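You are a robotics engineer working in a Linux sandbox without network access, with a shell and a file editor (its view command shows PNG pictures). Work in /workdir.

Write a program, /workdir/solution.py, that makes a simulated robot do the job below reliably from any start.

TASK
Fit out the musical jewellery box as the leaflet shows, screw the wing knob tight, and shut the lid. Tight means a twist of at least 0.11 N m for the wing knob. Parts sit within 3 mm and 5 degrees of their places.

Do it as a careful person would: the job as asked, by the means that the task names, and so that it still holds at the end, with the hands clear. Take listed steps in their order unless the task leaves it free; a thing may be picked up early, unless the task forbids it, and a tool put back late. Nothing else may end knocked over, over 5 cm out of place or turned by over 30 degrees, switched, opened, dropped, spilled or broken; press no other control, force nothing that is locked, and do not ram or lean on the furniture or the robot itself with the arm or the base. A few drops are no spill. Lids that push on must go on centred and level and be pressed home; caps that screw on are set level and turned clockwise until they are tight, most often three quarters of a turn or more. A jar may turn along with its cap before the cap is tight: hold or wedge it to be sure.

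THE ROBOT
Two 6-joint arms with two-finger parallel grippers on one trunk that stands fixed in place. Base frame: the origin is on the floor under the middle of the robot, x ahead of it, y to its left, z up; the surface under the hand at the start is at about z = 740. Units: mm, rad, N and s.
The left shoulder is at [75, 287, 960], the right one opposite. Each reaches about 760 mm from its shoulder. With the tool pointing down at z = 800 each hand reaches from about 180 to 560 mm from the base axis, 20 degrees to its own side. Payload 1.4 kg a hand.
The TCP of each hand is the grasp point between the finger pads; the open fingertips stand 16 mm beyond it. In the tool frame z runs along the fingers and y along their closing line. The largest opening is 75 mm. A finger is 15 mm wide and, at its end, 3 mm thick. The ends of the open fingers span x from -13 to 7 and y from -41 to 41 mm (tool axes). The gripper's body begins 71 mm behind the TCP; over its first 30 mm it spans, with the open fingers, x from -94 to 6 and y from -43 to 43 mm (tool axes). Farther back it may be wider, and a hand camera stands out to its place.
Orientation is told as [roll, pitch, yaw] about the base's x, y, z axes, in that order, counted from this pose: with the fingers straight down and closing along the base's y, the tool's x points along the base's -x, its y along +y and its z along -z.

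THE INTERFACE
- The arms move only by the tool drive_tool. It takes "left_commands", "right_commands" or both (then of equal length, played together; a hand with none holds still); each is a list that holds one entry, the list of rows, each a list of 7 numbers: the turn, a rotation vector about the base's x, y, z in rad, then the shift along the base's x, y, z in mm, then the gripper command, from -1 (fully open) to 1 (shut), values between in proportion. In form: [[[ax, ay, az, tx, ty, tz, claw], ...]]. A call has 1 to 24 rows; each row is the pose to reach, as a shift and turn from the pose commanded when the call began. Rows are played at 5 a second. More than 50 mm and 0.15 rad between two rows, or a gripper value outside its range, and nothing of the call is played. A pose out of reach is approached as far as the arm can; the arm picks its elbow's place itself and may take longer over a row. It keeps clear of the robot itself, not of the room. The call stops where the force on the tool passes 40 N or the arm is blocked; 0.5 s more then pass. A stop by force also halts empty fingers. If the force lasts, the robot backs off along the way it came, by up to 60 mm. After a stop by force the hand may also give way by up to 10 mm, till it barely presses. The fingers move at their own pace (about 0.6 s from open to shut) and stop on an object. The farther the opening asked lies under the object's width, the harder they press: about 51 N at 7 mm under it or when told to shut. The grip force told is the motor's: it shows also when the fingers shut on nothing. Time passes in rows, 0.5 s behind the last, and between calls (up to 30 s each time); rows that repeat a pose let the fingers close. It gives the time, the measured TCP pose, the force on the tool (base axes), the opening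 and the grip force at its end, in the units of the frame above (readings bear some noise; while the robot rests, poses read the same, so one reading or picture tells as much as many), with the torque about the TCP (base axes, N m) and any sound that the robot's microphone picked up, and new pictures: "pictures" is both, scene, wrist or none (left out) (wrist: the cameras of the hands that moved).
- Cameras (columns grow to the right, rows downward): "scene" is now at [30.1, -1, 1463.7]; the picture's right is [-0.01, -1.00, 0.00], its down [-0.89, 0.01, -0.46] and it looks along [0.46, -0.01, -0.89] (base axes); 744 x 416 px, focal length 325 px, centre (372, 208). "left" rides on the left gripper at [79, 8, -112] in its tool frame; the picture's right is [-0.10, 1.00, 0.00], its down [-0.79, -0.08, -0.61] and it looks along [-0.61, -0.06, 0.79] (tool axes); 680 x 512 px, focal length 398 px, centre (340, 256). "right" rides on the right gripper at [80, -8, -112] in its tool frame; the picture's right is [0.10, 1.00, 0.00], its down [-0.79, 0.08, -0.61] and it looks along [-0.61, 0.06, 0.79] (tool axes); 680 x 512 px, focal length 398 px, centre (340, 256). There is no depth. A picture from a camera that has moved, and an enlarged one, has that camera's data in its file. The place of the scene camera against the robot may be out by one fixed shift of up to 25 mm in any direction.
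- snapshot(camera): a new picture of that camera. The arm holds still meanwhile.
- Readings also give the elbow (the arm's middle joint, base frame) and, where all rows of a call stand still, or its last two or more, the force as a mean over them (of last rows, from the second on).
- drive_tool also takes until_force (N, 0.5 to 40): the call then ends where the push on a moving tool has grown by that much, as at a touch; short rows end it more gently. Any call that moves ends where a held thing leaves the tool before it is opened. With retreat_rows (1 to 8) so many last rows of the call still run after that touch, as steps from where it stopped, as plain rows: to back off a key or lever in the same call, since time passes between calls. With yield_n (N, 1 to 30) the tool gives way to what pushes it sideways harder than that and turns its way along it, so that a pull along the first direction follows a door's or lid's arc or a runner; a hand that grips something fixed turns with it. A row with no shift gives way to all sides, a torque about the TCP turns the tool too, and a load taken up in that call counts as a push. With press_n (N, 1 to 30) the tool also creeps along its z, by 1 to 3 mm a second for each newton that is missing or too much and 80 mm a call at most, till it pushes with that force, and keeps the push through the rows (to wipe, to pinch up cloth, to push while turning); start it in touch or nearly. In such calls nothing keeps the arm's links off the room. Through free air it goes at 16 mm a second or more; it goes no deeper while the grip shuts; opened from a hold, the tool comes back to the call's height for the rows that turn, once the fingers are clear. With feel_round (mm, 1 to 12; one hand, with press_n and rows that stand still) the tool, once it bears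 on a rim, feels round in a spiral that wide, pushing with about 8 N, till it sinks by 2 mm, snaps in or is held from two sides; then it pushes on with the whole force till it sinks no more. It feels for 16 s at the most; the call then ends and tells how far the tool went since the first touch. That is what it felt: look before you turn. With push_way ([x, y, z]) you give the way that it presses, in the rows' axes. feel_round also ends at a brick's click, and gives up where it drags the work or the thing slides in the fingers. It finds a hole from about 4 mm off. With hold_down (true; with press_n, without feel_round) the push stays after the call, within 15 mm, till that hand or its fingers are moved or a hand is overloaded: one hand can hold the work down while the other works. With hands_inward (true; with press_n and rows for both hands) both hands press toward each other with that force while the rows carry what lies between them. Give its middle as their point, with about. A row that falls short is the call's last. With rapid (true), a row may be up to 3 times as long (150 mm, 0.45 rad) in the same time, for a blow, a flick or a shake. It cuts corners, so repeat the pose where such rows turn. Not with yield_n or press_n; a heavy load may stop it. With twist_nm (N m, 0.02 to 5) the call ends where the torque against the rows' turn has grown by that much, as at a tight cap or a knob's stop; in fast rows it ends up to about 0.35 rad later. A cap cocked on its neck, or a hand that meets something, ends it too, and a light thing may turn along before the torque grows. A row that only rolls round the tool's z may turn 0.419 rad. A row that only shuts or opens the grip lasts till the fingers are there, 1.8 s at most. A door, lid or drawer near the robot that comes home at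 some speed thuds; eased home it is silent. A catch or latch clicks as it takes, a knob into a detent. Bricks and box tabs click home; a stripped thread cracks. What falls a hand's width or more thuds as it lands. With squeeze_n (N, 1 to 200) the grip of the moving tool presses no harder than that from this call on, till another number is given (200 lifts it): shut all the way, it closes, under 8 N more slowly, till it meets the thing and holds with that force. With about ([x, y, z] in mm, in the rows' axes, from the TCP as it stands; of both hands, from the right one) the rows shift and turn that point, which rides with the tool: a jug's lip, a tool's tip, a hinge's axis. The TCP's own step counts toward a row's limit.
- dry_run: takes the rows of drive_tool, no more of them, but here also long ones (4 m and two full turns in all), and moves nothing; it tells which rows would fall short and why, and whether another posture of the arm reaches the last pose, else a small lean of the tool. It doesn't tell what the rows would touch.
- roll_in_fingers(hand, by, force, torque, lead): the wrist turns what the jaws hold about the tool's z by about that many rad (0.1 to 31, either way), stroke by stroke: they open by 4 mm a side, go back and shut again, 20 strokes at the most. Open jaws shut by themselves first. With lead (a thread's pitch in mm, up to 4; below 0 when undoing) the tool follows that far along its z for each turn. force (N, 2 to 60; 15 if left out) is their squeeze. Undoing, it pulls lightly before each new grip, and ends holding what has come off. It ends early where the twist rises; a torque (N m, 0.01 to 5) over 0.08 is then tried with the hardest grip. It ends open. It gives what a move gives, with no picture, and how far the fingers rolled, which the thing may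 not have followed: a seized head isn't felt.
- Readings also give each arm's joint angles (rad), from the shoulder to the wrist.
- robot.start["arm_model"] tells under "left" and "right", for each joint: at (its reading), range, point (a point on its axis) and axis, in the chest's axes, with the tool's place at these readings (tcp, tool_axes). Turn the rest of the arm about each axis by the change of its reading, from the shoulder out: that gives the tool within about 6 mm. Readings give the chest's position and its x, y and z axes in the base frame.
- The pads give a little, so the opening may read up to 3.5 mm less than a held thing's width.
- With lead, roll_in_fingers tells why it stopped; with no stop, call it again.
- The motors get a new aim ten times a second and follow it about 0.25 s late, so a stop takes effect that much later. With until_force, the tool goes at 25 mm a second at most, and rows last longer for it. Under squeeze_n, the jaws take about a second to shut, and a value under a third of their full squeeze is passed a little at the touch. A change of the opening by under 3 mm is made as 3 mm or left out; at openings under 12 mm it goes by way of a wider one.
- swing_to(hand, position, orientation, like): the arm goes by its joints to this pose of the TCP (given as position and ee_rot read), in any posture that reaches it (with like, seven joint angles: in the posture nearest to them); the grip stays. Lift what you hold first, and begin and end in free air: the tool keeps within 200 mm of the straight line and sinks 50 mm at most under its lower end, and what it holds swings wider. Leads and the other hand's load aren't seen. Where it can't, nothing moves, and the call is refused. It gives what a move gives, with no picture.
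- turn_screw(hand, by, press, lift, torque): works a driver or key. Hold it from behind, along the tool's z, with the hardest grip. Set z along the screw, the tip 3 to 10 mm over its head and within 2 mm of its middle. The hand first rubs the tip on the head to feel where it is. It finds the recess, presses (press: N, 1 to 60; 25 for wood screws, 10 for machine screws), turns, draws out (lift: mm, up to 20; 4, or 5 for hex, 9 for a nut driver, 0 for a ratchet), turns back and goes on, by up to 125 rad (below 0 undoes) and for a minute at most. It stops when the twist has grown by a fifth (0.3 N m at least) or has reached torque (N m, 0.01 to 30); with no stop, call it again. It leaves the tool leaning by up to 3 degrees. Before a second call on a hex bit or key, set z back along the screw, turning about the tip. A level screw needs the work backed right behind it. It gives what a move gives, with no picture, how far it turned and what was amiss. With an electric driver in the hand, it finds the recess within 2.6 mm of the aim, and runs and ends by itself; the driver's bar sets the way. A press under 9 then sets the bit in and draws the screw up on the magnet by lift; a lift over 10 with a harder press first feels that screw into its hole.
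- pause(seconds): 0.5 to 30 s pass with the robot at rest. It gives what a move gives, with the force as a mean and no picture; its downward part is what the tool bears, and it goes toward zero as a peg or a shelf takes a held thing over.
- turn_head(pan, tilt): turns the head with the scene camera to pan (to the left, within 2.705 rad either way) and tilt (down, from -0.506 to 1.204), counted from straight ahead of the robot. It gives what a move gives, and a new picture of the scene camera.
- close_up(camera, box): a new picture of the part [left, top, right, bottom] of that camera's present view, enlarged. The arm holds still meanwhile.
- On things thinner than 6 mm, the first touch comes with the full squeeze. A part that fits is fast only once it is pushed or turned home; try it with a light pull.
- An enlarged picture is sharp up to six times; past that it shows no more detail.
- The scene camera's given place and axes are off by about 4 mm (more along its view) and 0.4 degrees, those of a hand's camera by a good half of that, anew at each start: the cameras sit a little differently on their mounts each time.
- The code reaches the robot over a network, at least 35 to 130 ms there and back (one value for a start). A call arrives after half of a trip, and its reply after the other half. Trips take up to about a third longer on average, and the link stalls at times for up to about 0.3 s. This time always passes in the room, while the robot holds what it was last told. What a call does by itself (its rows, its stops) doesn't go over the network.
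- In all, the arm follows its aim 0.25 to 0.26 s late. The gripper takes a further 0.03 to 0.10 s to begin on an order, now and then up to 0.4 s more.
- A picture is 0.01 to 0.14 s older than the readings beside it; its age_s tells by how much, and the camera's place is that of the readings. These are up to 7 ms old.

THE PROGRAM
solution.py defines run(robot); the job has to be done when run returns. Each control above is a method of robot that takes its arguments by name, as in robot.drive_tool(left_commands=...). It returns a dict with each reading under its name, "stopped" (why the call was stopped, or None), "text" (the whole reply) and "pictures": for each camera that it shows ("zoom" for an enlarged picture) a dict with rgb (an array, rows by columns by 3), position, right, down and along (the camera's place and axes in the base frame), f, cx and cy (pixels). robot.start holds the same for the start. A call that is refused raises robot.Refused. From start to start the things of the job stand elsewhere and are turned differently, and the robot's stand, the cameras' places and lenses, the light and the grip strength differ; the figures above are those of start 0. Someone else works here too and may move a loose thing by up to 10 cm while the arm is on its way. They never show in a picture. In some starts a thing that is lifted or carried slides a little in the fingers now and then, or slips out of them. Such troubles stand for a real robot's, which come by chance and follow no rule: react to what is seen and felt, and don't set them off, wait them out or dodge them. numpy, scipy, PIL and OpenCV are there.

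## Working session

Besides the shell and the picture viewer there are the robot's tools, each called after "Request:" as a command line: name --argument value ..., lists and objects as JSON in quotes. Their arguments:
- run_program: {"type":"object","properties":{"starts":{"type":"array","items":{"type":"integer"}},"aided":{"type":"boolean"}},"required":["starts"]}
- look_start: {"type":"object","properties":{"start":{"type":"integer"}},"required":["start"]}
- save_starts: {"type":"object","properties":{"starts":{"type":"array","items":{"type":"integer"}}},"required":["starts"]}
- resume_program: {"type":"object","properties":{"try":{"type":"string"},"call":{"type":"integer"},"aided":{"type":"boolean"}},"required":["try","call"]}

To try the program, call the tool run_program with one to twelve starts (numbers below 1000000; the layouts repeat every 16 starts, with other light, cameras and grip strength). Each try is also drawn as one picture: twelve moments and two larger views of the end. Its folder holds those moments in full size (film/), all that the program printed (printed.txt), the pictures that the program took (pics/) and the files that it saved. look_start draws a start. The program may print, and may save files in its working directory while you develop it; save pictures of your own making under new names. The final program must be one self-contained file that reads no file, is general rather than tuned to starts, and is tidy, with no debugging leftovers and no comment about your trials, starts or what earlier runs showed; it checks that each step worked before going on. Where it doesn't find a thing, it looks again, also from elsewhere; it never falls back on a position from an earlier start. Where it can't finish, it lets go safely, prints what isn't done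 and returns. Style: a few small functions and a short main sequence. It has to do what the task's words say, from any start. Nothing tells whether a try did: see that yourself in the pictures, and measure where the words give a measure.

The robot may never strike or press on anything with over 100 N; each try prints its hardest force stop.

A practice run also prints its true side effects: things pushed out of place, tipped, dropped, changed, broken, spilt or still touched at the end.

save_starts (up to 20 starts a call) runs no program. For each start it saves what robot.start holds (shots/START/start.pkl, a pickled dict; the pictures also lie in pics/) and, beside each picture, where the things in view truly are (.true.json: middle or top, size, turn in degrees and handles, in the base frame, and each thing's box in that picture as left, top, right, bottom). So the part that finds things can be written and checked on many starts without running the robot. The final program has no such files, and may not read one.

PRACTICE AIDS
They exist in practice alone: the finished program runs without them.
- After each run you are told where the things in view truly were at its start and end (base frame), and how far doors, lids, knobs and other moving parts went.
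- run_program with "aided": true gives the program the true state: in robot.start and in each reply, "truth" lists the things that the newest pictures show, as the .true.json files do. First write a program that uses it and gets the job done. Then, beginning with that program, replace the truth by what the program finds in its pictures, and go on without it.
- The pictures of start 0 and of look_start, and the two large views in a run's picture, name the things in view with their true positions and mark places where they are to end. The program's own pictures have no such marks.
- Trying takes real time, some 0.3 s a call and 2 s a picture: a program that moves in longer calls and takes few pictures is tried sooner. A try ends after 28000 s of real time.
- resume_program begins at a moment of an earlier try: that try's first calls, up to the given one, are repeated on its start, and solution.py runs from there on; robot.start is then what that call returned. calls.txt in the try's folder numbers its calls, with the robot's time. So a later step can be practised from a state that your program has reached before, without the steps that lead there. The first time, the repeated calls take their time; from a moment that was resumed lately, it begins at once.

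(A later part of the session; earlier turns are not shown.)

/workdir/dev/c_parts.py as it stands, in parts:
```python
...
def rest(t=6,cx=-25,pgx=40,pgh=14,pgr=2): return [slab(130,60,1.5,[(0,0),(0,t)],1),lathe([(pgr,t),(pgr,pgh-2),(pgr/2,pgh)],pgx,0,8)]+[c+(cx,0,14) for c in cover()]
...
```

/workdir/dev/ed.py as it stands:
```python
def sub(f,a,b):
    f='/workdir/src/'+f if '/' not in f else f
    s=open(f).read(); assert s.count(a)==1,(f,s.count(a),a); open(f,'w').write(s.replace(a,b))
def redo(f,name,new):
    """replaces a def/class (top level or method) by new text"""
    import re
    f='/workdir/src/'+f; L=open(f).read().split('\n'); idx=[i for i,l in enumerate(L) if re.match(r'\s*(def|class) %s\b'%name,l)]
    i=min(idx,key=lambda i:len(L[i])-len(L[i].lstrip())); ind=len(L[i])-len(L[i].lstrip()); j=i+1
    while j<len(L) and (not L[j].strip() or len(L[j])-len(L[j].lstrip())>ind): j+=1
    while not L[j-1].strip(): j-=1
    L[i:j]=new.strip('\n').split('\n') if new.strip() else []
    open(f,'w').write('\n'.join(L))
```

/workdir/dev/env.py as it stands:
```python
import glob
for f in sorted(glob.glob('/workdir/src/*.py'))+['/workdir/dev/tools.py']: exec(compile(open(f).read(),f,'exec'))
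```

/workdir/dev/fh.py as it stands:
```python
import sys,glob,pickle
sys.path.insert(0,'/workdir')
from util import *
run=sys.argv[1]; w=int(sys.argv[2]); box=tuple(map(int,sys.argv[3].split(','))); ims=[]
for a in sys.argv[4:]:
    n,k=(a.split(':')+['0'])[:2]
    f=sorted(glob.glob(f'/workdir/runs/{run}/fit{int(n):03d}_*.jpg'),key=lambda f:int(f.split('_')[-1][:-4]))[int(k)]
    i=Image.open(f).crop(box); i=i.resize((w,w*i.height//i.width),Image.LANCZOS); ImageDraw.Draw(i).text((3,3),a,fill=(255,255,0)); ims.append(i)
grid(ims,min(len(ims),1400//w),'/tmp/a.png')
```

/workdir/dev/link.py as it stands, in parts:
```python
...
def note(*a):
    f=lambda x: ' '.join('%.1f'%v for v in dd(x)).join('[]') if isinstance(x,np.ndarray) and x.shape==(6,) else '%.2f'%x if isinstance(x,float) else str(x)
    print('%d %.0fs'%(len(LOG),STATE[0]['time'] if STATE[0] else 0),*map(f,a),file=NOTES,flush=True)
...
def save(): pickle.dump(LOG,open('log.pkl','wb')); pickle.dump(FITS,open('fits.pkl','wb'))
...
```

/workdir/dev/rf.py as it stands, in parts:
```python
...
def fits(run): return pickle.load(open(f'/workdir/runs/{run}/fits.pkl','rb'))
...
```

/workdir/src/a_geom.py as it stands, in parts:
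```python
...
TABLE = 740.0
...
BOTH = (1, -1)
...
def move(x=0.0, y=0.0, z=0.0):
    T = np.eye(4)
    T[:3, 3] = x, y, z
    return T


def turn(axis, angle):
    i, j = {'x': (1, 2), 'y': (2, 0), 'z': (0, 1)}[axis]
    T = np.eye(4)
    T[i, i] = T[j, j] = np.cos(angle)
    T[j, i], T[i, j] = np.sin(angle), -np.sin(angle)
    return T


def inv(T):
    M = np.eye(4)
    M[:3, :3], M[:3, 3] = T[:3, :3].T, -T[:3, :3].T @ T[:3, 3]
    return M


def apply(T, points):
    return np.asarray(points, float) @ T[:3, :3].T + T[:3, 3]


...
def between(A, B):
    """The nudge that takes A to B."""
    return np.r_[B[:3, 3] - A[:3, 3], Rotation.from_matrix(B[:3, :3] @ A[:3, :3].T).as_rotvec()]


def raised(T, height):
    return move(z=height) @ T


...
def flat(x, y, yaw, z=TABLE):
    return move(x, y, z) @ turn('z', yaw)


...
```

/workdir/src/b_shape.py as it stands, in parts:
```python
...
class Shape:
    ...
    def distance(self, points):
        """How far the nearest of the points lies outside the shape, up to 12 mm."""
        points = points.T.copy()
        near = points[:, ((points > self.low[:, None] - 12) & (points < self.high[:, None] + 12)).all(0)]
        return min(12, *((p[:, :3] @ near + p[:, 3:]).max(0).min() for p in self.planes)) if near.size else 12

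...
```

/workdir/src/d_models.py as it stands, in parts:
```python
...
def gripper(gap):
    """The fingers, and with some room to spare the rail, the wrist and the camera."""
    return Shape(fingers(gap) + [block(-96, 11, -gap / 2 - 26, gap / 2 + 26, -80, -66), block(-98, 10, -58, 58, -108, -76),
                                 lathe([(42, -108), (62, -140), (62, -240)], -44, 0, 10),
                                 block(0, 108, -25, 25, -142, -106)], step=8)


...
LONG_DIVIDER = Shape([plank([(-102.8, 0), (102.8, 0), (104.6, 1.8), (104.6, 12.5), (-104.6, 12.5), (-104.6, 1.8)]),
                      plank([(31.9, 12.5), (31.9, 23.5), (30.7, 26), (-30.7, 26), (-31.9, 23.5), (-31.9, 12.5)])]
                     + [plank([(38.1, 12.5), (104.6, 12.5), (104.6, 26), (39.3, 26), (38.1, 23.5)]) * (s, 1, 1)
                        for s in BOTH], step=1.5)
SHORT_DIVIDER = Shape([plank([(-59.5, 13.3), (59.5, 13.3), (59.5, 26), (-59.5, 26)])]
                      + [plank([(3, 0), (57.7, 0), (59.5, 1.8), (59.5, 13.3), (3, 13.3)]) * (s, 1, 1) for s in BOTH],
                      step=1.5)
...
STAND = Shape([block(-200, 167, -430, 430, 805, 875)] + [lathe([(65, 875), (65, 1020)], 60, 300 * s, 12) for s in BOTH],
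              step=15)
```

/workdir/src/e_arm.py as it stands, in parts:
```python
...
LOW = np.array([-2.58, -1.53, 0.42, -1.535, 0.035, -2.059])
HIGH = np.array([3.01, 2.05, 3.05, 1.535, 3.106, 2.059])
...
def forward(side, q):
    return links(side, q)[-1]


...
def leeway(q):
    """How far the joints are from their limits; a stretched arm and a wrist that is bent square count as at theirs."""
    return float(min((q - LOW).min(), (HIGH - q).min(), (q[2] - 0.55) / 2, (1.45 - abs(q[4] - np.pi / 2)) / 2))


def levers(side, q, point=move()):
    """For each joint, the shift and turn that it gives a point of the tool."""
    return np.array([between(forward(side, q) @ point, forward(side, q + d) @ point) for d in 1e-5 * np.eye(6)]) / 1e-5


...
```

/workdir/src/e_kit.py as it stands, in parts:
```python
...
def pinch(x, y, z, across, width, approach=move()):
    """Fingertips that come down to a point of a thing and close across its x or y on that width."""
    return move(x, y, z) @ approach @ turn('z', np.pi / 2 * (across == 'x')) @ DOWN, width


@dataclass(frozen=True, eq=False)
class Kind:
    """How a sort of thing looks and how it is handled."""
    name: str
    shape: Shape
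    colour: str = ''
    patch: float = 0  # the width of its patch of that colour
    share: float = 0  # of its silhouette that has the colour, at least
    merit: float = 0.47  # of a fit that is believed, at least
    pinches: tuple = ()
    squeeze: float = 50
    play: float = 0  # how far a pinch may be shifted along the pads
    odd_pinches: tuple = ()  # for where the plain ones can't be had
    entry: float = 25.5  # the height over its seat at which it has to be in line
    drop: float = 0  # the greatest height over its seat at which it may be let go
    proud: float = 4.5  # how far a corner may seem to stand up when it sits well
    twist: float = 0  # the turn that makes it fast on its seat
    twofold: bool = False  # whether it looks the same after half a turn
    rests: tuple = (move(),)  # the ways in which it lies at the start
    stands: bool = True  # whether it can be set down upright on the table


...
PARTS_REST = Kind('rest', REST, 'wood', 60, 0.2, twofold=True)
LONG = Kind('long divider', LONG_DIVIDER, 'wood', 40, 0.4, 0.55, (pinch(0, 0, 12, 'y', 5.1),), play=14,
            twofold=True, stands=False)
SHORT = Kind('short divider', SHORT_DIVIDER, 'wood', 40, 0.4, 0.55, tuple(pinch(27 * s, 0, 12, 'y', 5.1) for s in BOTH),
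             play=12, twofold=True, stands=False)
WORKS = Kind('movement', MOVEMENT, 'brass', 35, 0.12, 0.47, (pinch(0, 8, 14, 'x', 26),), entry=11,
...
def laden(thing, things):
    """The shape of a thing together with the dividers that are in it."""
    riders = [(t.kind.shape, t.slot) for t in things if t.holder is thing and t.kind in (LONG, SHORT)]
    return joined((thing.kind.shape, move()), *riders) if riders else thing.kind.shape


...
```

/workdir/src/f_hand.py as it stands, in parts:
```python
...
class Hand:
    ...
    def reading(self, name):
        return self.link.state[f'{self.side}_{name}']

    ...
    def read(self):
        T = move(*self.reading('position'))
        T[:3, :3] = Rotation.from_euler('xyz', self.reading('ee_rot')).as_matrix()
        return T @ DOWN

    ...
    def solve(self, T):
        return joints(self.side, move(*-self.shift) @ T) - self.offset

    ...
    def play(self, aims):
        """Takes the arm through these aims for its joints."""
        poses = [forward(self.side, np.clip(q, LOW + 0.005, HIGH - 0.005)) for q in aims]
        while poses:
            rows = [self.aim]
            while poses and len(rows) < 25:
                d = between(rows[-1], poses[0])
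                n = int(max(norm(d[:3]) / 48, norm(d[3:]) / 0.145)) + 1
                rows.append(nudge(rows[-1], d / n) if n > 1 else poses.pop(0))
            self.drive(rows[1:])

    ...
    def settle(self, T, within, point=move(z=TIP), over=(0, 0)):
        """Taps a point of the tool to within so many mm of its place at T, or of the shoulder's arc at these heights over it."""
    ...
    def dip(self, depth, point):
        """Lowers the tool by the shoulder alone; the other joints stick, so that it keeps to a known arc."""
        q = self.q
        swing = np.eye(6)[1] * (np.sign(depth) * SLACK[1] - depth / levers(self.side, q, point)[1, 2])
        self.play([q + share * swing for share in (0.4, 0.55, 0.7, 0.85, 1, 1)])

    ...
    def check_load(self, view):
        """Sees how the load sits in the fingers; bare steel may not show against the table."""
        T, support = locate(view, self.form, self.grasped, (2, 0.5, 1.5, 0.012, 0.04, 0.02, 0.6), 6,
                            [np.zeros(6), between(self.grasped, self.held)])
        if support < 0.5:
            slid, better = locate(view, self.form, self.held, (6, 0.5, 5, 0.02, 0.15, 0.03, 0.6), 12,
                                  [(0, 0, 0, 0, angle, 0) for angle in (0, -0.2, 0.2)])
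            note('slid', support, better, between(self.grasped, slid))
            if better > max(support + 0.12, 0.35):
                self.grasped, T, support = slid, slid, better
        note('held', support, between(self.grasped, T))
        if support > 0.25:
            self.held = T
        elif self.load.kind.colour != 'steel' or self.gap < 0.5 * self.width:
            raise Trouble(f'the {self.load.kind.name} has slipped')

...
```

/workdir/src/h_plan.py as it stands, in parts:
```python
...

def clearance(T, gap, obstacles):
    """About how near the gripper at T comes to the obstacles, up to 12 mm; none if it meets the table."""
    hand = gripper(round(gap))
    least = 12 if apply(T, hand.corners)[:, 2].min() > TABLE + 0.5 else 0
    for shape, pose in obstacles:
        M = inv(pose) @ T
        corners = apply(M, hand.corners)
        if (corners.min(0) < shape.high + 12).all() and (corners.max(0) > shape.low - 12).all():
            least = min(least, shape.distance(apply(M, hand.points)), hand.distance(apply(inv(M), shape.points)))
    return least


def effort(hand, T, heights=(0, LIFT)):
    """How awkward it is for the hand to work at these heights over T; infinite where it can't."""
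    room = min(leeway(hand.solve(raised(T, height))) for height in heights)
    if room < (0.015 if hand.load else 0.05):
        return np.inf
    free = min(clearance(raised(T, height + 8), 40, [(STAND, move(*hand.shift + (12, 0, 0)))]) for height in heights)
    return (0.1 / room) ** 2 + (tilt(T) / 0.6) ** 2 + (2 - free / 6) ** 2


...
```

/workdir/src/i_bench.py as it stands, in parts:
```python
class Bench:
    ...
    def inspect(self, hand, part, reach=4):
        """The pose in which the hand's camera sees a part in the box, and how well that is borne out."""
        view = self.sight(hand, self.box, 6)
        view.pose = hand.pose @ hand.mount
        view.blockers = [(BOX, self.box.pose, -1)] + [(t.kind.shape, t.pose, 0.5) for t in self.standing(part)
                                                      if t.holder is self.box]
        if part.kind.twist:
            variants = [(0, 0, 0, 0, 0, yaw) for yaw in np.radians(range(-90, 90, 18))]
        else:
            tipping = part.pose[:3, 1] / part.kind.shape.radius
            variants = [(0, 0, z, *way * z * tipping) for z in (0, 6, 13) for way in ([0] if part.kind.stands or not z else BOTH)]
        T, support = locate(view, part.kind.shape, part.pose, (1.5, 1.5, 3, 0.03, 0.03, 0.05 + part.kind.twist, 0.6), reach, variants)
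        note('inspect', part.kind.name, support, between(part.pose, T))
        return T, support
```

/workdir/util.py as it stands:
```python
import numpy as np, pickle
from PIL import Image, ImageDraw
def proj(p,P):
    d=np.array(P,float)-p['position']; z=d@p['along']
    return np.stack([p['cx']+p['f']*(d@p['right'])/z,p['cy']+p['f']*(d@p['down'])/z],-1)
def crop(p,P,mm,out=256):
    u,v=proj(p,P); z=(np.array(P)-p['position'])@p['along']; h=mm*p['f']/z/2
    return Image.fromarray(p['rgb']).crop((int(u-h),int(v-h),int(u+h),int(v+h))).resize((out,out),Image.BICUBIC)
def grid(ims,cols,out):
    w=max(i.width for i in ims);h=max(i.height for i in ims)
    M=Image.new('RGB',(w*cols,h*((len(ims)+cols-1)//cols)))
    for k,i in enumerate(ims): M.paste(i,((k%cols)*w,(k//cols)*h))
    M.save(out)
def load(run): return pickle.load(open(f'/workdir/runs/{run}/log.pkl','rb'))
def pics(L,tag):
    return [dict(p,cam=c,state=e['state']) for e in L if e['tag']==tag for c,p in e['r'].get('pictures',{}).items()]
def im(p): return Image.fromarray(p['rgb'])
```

```bash
cd /workdir; cat > /tmp/b1.py <<'E'
exec(open('/workdir/dev/ed.py').read())
import re
# ---- kit
sub('e_kit.py',"    stands: bool = True  # whether it can be set down upright on the table","    plank: bool = False  # whether it is long and thin, and stands badly by itself")
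sub('e_kit.py','''LONG = Kind('long divider', LONG_DIVIDER, 'wood', 40, 0.4, 0.55, (pinch(0, 0, 12, 'y', 5.1),), play=14,
            twofold=True, stands=False)
SHORT = Kind('short divider', SHORT_DIVIDER, 'wood', 40, 0.4, 0.55, tuple(pinch(27 * s, 0, 12, 'y', 5.1) for s in BOTH),
             play=12, twofold=True, stands=False)''','''LONG = Kind('long divider', LONG_DIVIDER, 'wood', 40, 0.4, 0.55, (pinch(0, 0, 12, 'y', 5.1),), play=14,
            odd_pinches=by_edges(70), twofold=True, plank=True)
SHORT = Kind('short divider', SHORT_DIVIDER, 'wood', 40, 0.4, 0.55, tuple(pinch(27 * s, 0, 12, 'y', 5.1) for s in BOTH),
             play=12, odd_pinches=by_edges(30), twofold=True, plank=True)''')
sub('e_kit.py','''@dataclass(frozen=True, eq=False)
class Kind:''','''def by_edges(x):
    """The pinches, that far from its middle, for a divider that lies flat."""
    return tuple(pinch(x * end, 1.3 * face, 13, 'y', 26, turn('x', face * np.pi / 2)) for end in BOTH for face in BOTH)


@dataclass(frozen=True, eq=False)
class Kind:''')
sub('e_kit.py',"t.holder is thing and t.kind in (LONG, SHORT)","t.holder is thing and t.kind.plank")
sub('i_bench.py',"t.holder is thing and t.kind in (LONG, SHORT)","t.holder is thing and t.kind.plank")
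sub('i_bench.py',"([0] if part.kind.stands or not z else BOTH)","(BOTH if part.kind.plank and z else [0])")
# ---- clearance
redo('h_plan.py','clearance','''
def room(T, gap, obstacles):
    """About how near the gripper at T comes to the obstacles, up to 12 mm."""
    hand, least = gripper(round(gap)), 12
    for shape, pose in obstacles:
        M = inv(pose) @ T
        corners = apply(M, hand.corners)
        if (corners.min(0) < shape.high + 12).all() and (corners.max(0) > shape.low - 12).all():
            least = min(least, shape.distance(apply(M, hand.points)), hand.distance(apply(inv(M), shape.points)))
    return least


def clearance(T, gap, obstacles):
    """The same, but none if the gripper meets the table."""
    return room(T, gap, obstacles) if apply(T, gripper(round(gap)).corners)[:, 2].min() > TABLE + 0.5 else 0


def off_stand(T, gap):
    """T, moved ahead as far as it takes to keep off the robot's stand, where a call would end."""
    while room(T, gap, [(STAND, move())]) < 4:
        T = move(2) @ T
    return T
''')
s=open('/workdir/src/h_plan.py').read()
s=s.replace("    room = min(leeway(hand.solve(raised(T, height))) for height in heights)\n    if room <","    spare = min(leeway(hand.solve(raised(T, height))) for height in heights)\n    if spare <").replace("(0.1 / room) ** 2","(0.1 / spare) ** 2")
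s=s.replace("def room(","def nearness(").replace("return room(T","return nearness(T").replace("while room(T","while nearness(T")
s=s.replace("    spare = min(leeway","    room = min(leeway").replace("if spare <","if room <").replace("(0.1 / spare)","(0.1 / room)")
open('/workdir/src/h_plan.py','w').write(s)
sub('f_hand.py',"poses = [forward(self.side, np.clip(q, LOW + 0.005, HIGH - 0.005)) for q in aims]","poses = [off_stand(forward(self.side, np.clip(q, LOW + 0.005, HIGH - 0.005)), self.gap) for q in aims]")
redo('f_hand.py','peck','''
    def peck(self, place, point, over=5):
        """Lowers a point of the tool lightly through a place from over it; gives the height over there at which it comes to rest."""
        def height():
            return (self.pose @ point - place)[2, 3]

        if height() < over - 1:
            self.dip(height() - over - 3, point)
        self.settle(place @ inv(point), 0.45, point, (over - 1, over + 6))
        before = between(place, self.pose @ point)
        self.dip(height() + np.clip(-levers(self.side, self.q, point)[1, 2] / 36, 8, 14), point)
        note('peck', before, between(place, self.pose @ point), self.reading('contact_force')[2], self.reading('torque'))
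        return height()
''')
sub('f_hand.py',"(2, 0.5, 1.5, 0.012, 0.04, 0.02, 0.6), 6,","(2, 0.5, 1.5, 0.012, 0.012 if self.load.kind.plank else 0.04, 0.02, 0.6), 6,")
E
python3 /tmp/b1.py; grep -n "stands\|peck(" src/*.py
```

```text
src/e_kit.py:34:    plank: bool = False  # whether it is long and thin, and stands badly by itself
src/f_hand.py:149:    def peck(self, place, point, over=5):
src/g_find.py:83:    """The pose of the leaflet's foot, which stands across the table beyond the box."""
src/i_bench.py:162:        """Looks at a thing that stands level; mends its place, the hand's height and tilt, and the pose of the load."""
src/j_moves.py:103:        if puts and kind.stands and best[0] > puts[0].cost + 5 + 2 * bool(hand):
src/j_moves.py:221:        height = hand.peck(away @ beside(hand, rim, *aside), 7)
src/j_moves.py:232:    error, ray = hand.peck(beside(hand, rim, 0, 4), 7), hand.held[:3, 3] - hand.mount[:3, 3]
src/j_moves.py:236:    if not any(hand.peck(beside(hand, rim, *aside)) < -1.1 for aside in asides):
src/j_moves.py:265:    if hand.load.kind.stands and (off[2] > rise + 7 or norm(off[3:]) > 8 * DEG):
src/j_moves.py:291:    rolls = [0] if kind.stands else (1.1, -1.1, 0.7, -0.7)  # a divider's tilt shows only from the side
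src/j_moves.py:294:    thing.holder = None if kind.stands else bench.box
src/j_moves.py:336:        if support < 0.35 or count == 3 or thing.kind is WORKS or proud > 15 and not thing.kind.stands:
src/l_lid.py:96:    """Sees from the head where the box stands; gives the angle of its lid, which is near one of these."""
src/l_lid.py:229:    """Shuts the lid; a box that stands too far off for that is first drawn nearer."""
src/m_main.py:69:            if not keep and (hand.load.kind.stands or last):
```

```bash
cd /workdir; sed -n 22,50p runs/047_start85/notes.txt | cut -c1-160; ls runs/047_start85/fit06*; python3 dev/fh.py 047_start85 620 0,0,680,512 64 66
```

```text
59 96s inspect long divider 0.81 [-0.6 -0.9 0.9 -0.2 -0.1 0.1]
59 96s proud 1.29
60 96s TRUTH long divider [ 0.8 -1.2 19. ] 0 {'tilt': 0, 'foot_top_z': [746.0, 772.0]}
60 96s CHECKPOINT 1 60
60 96s STEP fit the short divider
60 96s way short divider 1.04 [('right', 0, 5.1, 37.1, 0), ('right', 0, 5.1, 21.1, 0)]
64 104s sight rack 0.61 [-3.0 -4.2 1.7 0.2 -0.2 -0.3]
66 106s sight short divider 0.44 [12.1 -6.2 0.2 0.2 0.0 0.5]
72 114s seize 4.20 5.10
75 117s slid 0.44 0.72 [12.3 0.0 1.1 0.8 -0.3 0.1]
75 117s held 0.72 [0.0 0.0 0.0 0.0 0.0 0.0]
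75 117s way short divider inf None
75 117s way short divider inf None
75 117s TROUBLE no hand can move the short divider
76 117s TRUTH lid [] [([362.0, -155.0, 757.0], -80.0)]
78 120s held 0.64 [0.1 0.0 -0.4 -0.2 0.1 -0.1]
78 120s way short divider inf None
78 120s way short divider inf None
78 120s TROUBLE no hand can move the short divider
79 120s TRUTH lid [] [([362.0, -155.0, 757.0], -80.0)]
81 122s held 0.73 [0.1 0.0 -0.4 -0.2 0.1 -0.0]
81 122s way short divider inf None
81 122s way short divider inf None
81 122s TROUBLE no hand can move the short divider
82 122s TRUTH lid [] [([362.0, -155.0, 757.0], -80.0)]
84 124s held 0.70 [0.1 -0.0 -0.3 -0.2 0.1 -0.0]
84 124s way short divider inf None
84 124s way short divider inf None
84 124s TROUBLE no hand can move the short divider
runs/047_start85/fit064_13.jpg
runs/047_start85/fit066_14.jpg
runs/047_start85/fit066_15.jpg
```

View /tmp/a.png

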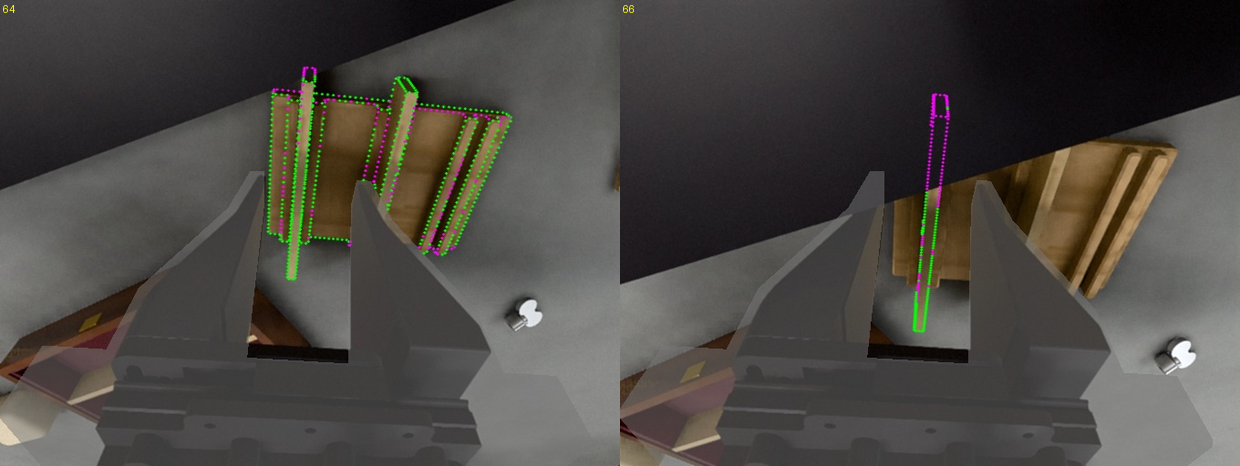

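```bash
cd /workdir; cat dev/fh.py dev/rf.py; python3 - <<'E'
import pickle,cv2,numpy as np
F=pickle.load(open('/workdir/runs/047_start85/fits.pkl','rb'))
ims=[]
for k in (13,14):
    im=cv2.imdecode(F[k]['rgb'],1)[...,::-1]; j=cv2.imread('/workdir/runs/047_start85/fit%03d_%d.jpg'%(F[k]['n'],k))
    for a in (im,j): ims.append(cv2.resize(np.ascontiguousarray(a[50:400,270:390]),None,fx=2.3,fy=2.3,interpolation=cv2.INTER_CUBIC))
    print(F[k]['pose'][:3,3], F[k]['out'][1], (F[k]['out'][0]-F[k]['T'])[:3,3])
print(F[15]['out'][1], (F[15]['out'][0]-F[15]['T'])[:3,3])
cv2.imwrite('/tmp/a.png',np.hstack(ims))
E
```

```text
import sys,glob,pickle
sys.path.insert(0,'/workdir')
from util import *
run=sys.argv[1]; w=int(sys.argv[2]); box=tuple(map(int,sys.argv[3].split(','))); ims=[]
for a in sys.argv[4:]:
    n,k=(a.split(':')+['0'])[:2]
    f=sorted(glob.glob(f'/workdir/runs/{run}/fit{int(n):03d}_*.jpg'),key=lambda f:int(f.split('_')[-1][:-4]))[int(k)]
    i=Image.open(f).crop(box); i=i.resize((w,w*i.height//i.width),Image.LANCZOS); ImageDraw.Draw(i).text((3,3),a,fill=(255,255,0)); ims.append(i)
grid(ims,min(len(ims),1400//w),'/tmp/a.png')
exec(open('/workdir/dev/env.py').read())
np.set_printoptions(suppress=True,precision=1,linewidth=200)
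def dd(d): return np.r_[d[:3],d[3:]/DEG].round(1)
def fits(run): return pickle.load(open(f'/workdir/runs/{run}/fits.pkl','rb'))
def view_of(f):
    rgb=cv2.imdecode(f['rgb'],1); v=View(dict(rgb=rgb,f=f['f'],cx=f['centre'][0]+.5,cy=f['centre'][1]+.5,position=(0,0,0),right=(1,0,0),down=(0,1,0),along=(0,0,1)))
    v.pose=f['pose']; v.mask=np.unpackbits(f['mask'])[:v.mask.size].reshape(v.mask.shape)>0; v.blockers=[(Shape(s,50),M,m) for s,M,m in f['blockers']]
    return v
def isa(solids,shape): return len(solids)==len(shape.solids) and np.allclose(solids[0].shape,shape.solids[0].shape) and np.allclose(solids[0],shape.solids[0])
[154.03130779  63.82219069 937.17718546] 0.6111746553481954 [-3.00990168 -4.16928972  1.74900946]
[151.09912457  59.52919783 897.54232475] 0.39826989748504243 [-0.74418086 -0.27021324  0.16941874]
0.4432812524062194 [12.10224121 -6.16250864  0.18513384]
```

View /tmp/a.png

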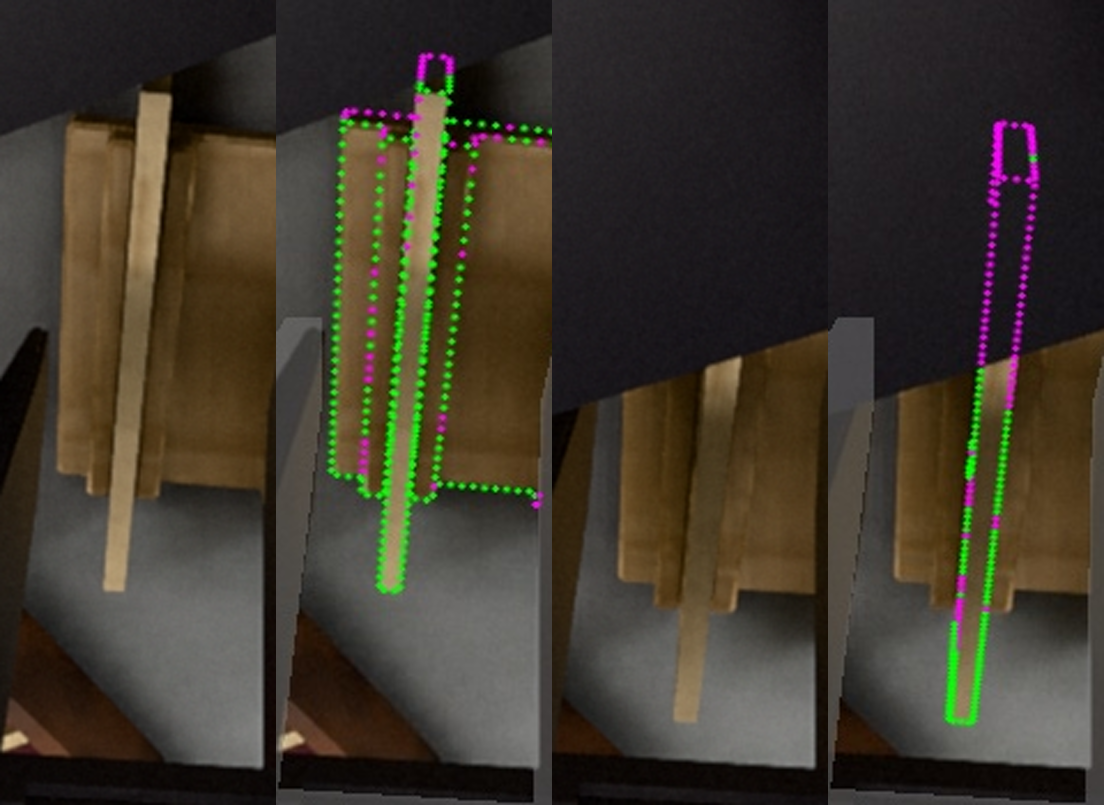

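```bash
cd /workdir; grep -n "learn\|TROUBLE\|survey" runs/047_start81/notes.txt | cut -c1-150 | head -24; grep -n "learn\|TROUBLE\|survey\|TRUTH lid" runs/047_start93/notes.txt | cut -c1-150 | tail -14; ls runs/047_start81/fit*.jpg | tail -3
```

```text
3:13 13s survey []
4:18 34s learn left 0.70 [5.1 -34.4 8.4 -3.1 -2.9 1.0]
5:24 49s learn right 0.58 [-7.4 -17.5 -8.0 -2.7 3.1 4.2]
152:352 529s TROUBLE the wing knob does not go in
171:419 615s TROUBLE the wing knob does not go in
179:435 646s TROUBLE the wing knob is not where it was
181:449 655s survey ['pillow', 'wing knob']
182:454 676s learn left 0.00 [0.0 0.0 0.0 0.0 0.0 0.0]
183:454 676s TROUBLE the box is not where it was
185:468 688s survey ['pillow', 'wing knob']
186:473 708s learn left 0.00 [0.0 0.0 0.0 0.0 0.0 0.0]
187:473 708s TROUBLE the box is not where it was
189:487 720s survey ['pillow', 'wing knob']
190:492 741s learn left 0.00 [0.0 0.0 0.0 0.0 0.0 0.0]
191:492 741s TROUBLE the box is not where it was
193:505 750s survey ['pillow', 'wing knob']
194:510 771s learn left 0.00 [0.0 0.0 0.0 0.0 0.0 0.0]
195:510 771s TROUBLE the box is not where it was
197:524 783s survey ['pillow', 'wing knob']
198:529 804s learn left 0.00 [0.0 0.0 0.0 0.0 0.0 0.0]
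199:529 804s TROUBLE the box is not where it was
201:543 816s survey ['pillow', 'wing knob']
202:548 837s learn left 0.00 [0.0 0.0 0.0 0.0 0.0 0.0]
203:548 837s TROUBLE the box is not where it was
324:1450 1761s TRUTH lid [180.0] [([300.0, -144.0, 757.0], -90.0)]
325:1463 1772s survey []
326:1467 1790s learn left 0.52 [-0.3 0.1 0.0 0.0 0.1 -0.0]
327:1473 1806s learn right 0.55 [-0.1 0.1 0.2 0.0 -0.0 0.1]
329:1475 1810s TROUBLE the box is not where it was
330:1476 1810s TRUTH lid [180.0] [([300.0, -144.0, 757.0], -90.0)]
331:1489 1821s survey []
332:1493 1838s learn left 0.52 [0.3 0.2 0.0 0.0 -0.0 0.0]
333:1499 1854s learn right 0.55 [-0.1 -0.3 -0.1 -0.1 0.0 -0.0]
335:1501 1858s TROUBLE the box is not where it was
336:1502 1858s TRUTH lid [180.0] [([300.0, -144.0, 757.0], -90.0)]
337:1514 1868s survey []
338:1518 1885s learn left 0.51 [-0.2 -0.5 -0.1 -0.0 0.0 -0.0]
339:1524 1901s learn right 0.56 [0.1 0.1 0.1 0.1 -0.1 -0.0]
runs/047_start81/fit567_107.jpg
runs/047_start81/fit586_108.jpg
runs/047_start81/fit605_109.jpg
```

```bash
cd /workdir; sed -n 172,184p runs/047_start81/notes.txt | cut -c1-170; sed -n 326,329p runs/047_start93/notes.txt | cut -c1-170;  python3 dev/fh.py 047_start81 460 0,0,680,512 18 435 454; cp /tmp/a.png /tmp/b.png; python3 dev/fh.py 047_start93 460 0,0,680,512 1473 1475:0 1475:1; python3 -c "
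from PIL import Image
a=Image.open('/tmp/b.png');b=Image.open('/tmp/a.png');c=Image.new('RGB',(a.width,a.height*2));c.paste(a);c.paste(b,(0,a.height));c.save('/tmp/a.png')"
```

```text
420 615s TRUTH lid [180.0] [([396.0, -145.0, 757.0], -88.0)]
422 617s slid 0.48 0.52 [-4.0 -0.1 -2.1 -0.1 3.3 -0.3]
422 617s held 0.48 [-1.2 -0.0 -0.3 -0.0 0.6 0.0]
422 617s way wing knob 4.43 [('right', False, 4, 0, 0), ('right', 15, 4, 20, 0)]
425 630s held 0.55 [-2.2 -0.1 -0.7 -0.0 1.1 -0.1]
431 642s way wing knob 2.10 [('right', 0, 4, 36, 0), ('right', 0, 4, 20, 0)]
435 646s sight wing knob 0.29 [-20.0 -14.4 0.1 -0.1 0.1 -7.7]
435 646s TROUBLE the wing knob is not where it was
436 646s TRUTH lid [180.0] [([358.0, -268.0, 757.0], -97.0)]
449 655s survey ['pillow', 'wing knob']
454 676s learn left 0.00 [0.0 0.0 0.0 0.0 0.0 0.0]
454 676s TROUBLE the box is not where it was
455 676s TRUTH lid [] [([358.0, -268.0, 757.0], -97.0)]
1467 1790s learn left 0.52 [-0.3 0.1 0.0 0.0 0.1 -0.0]
1473 1806s learn right 0.55 [-0.1 0.1 0.2 0.0 -0.0 0.1]
1475 1810s sight box 0.42 [-2.0 2.9 -0.5 -0.1 0.0 -0.1]
1475 1810s TROUBLE the box is not where it was
```

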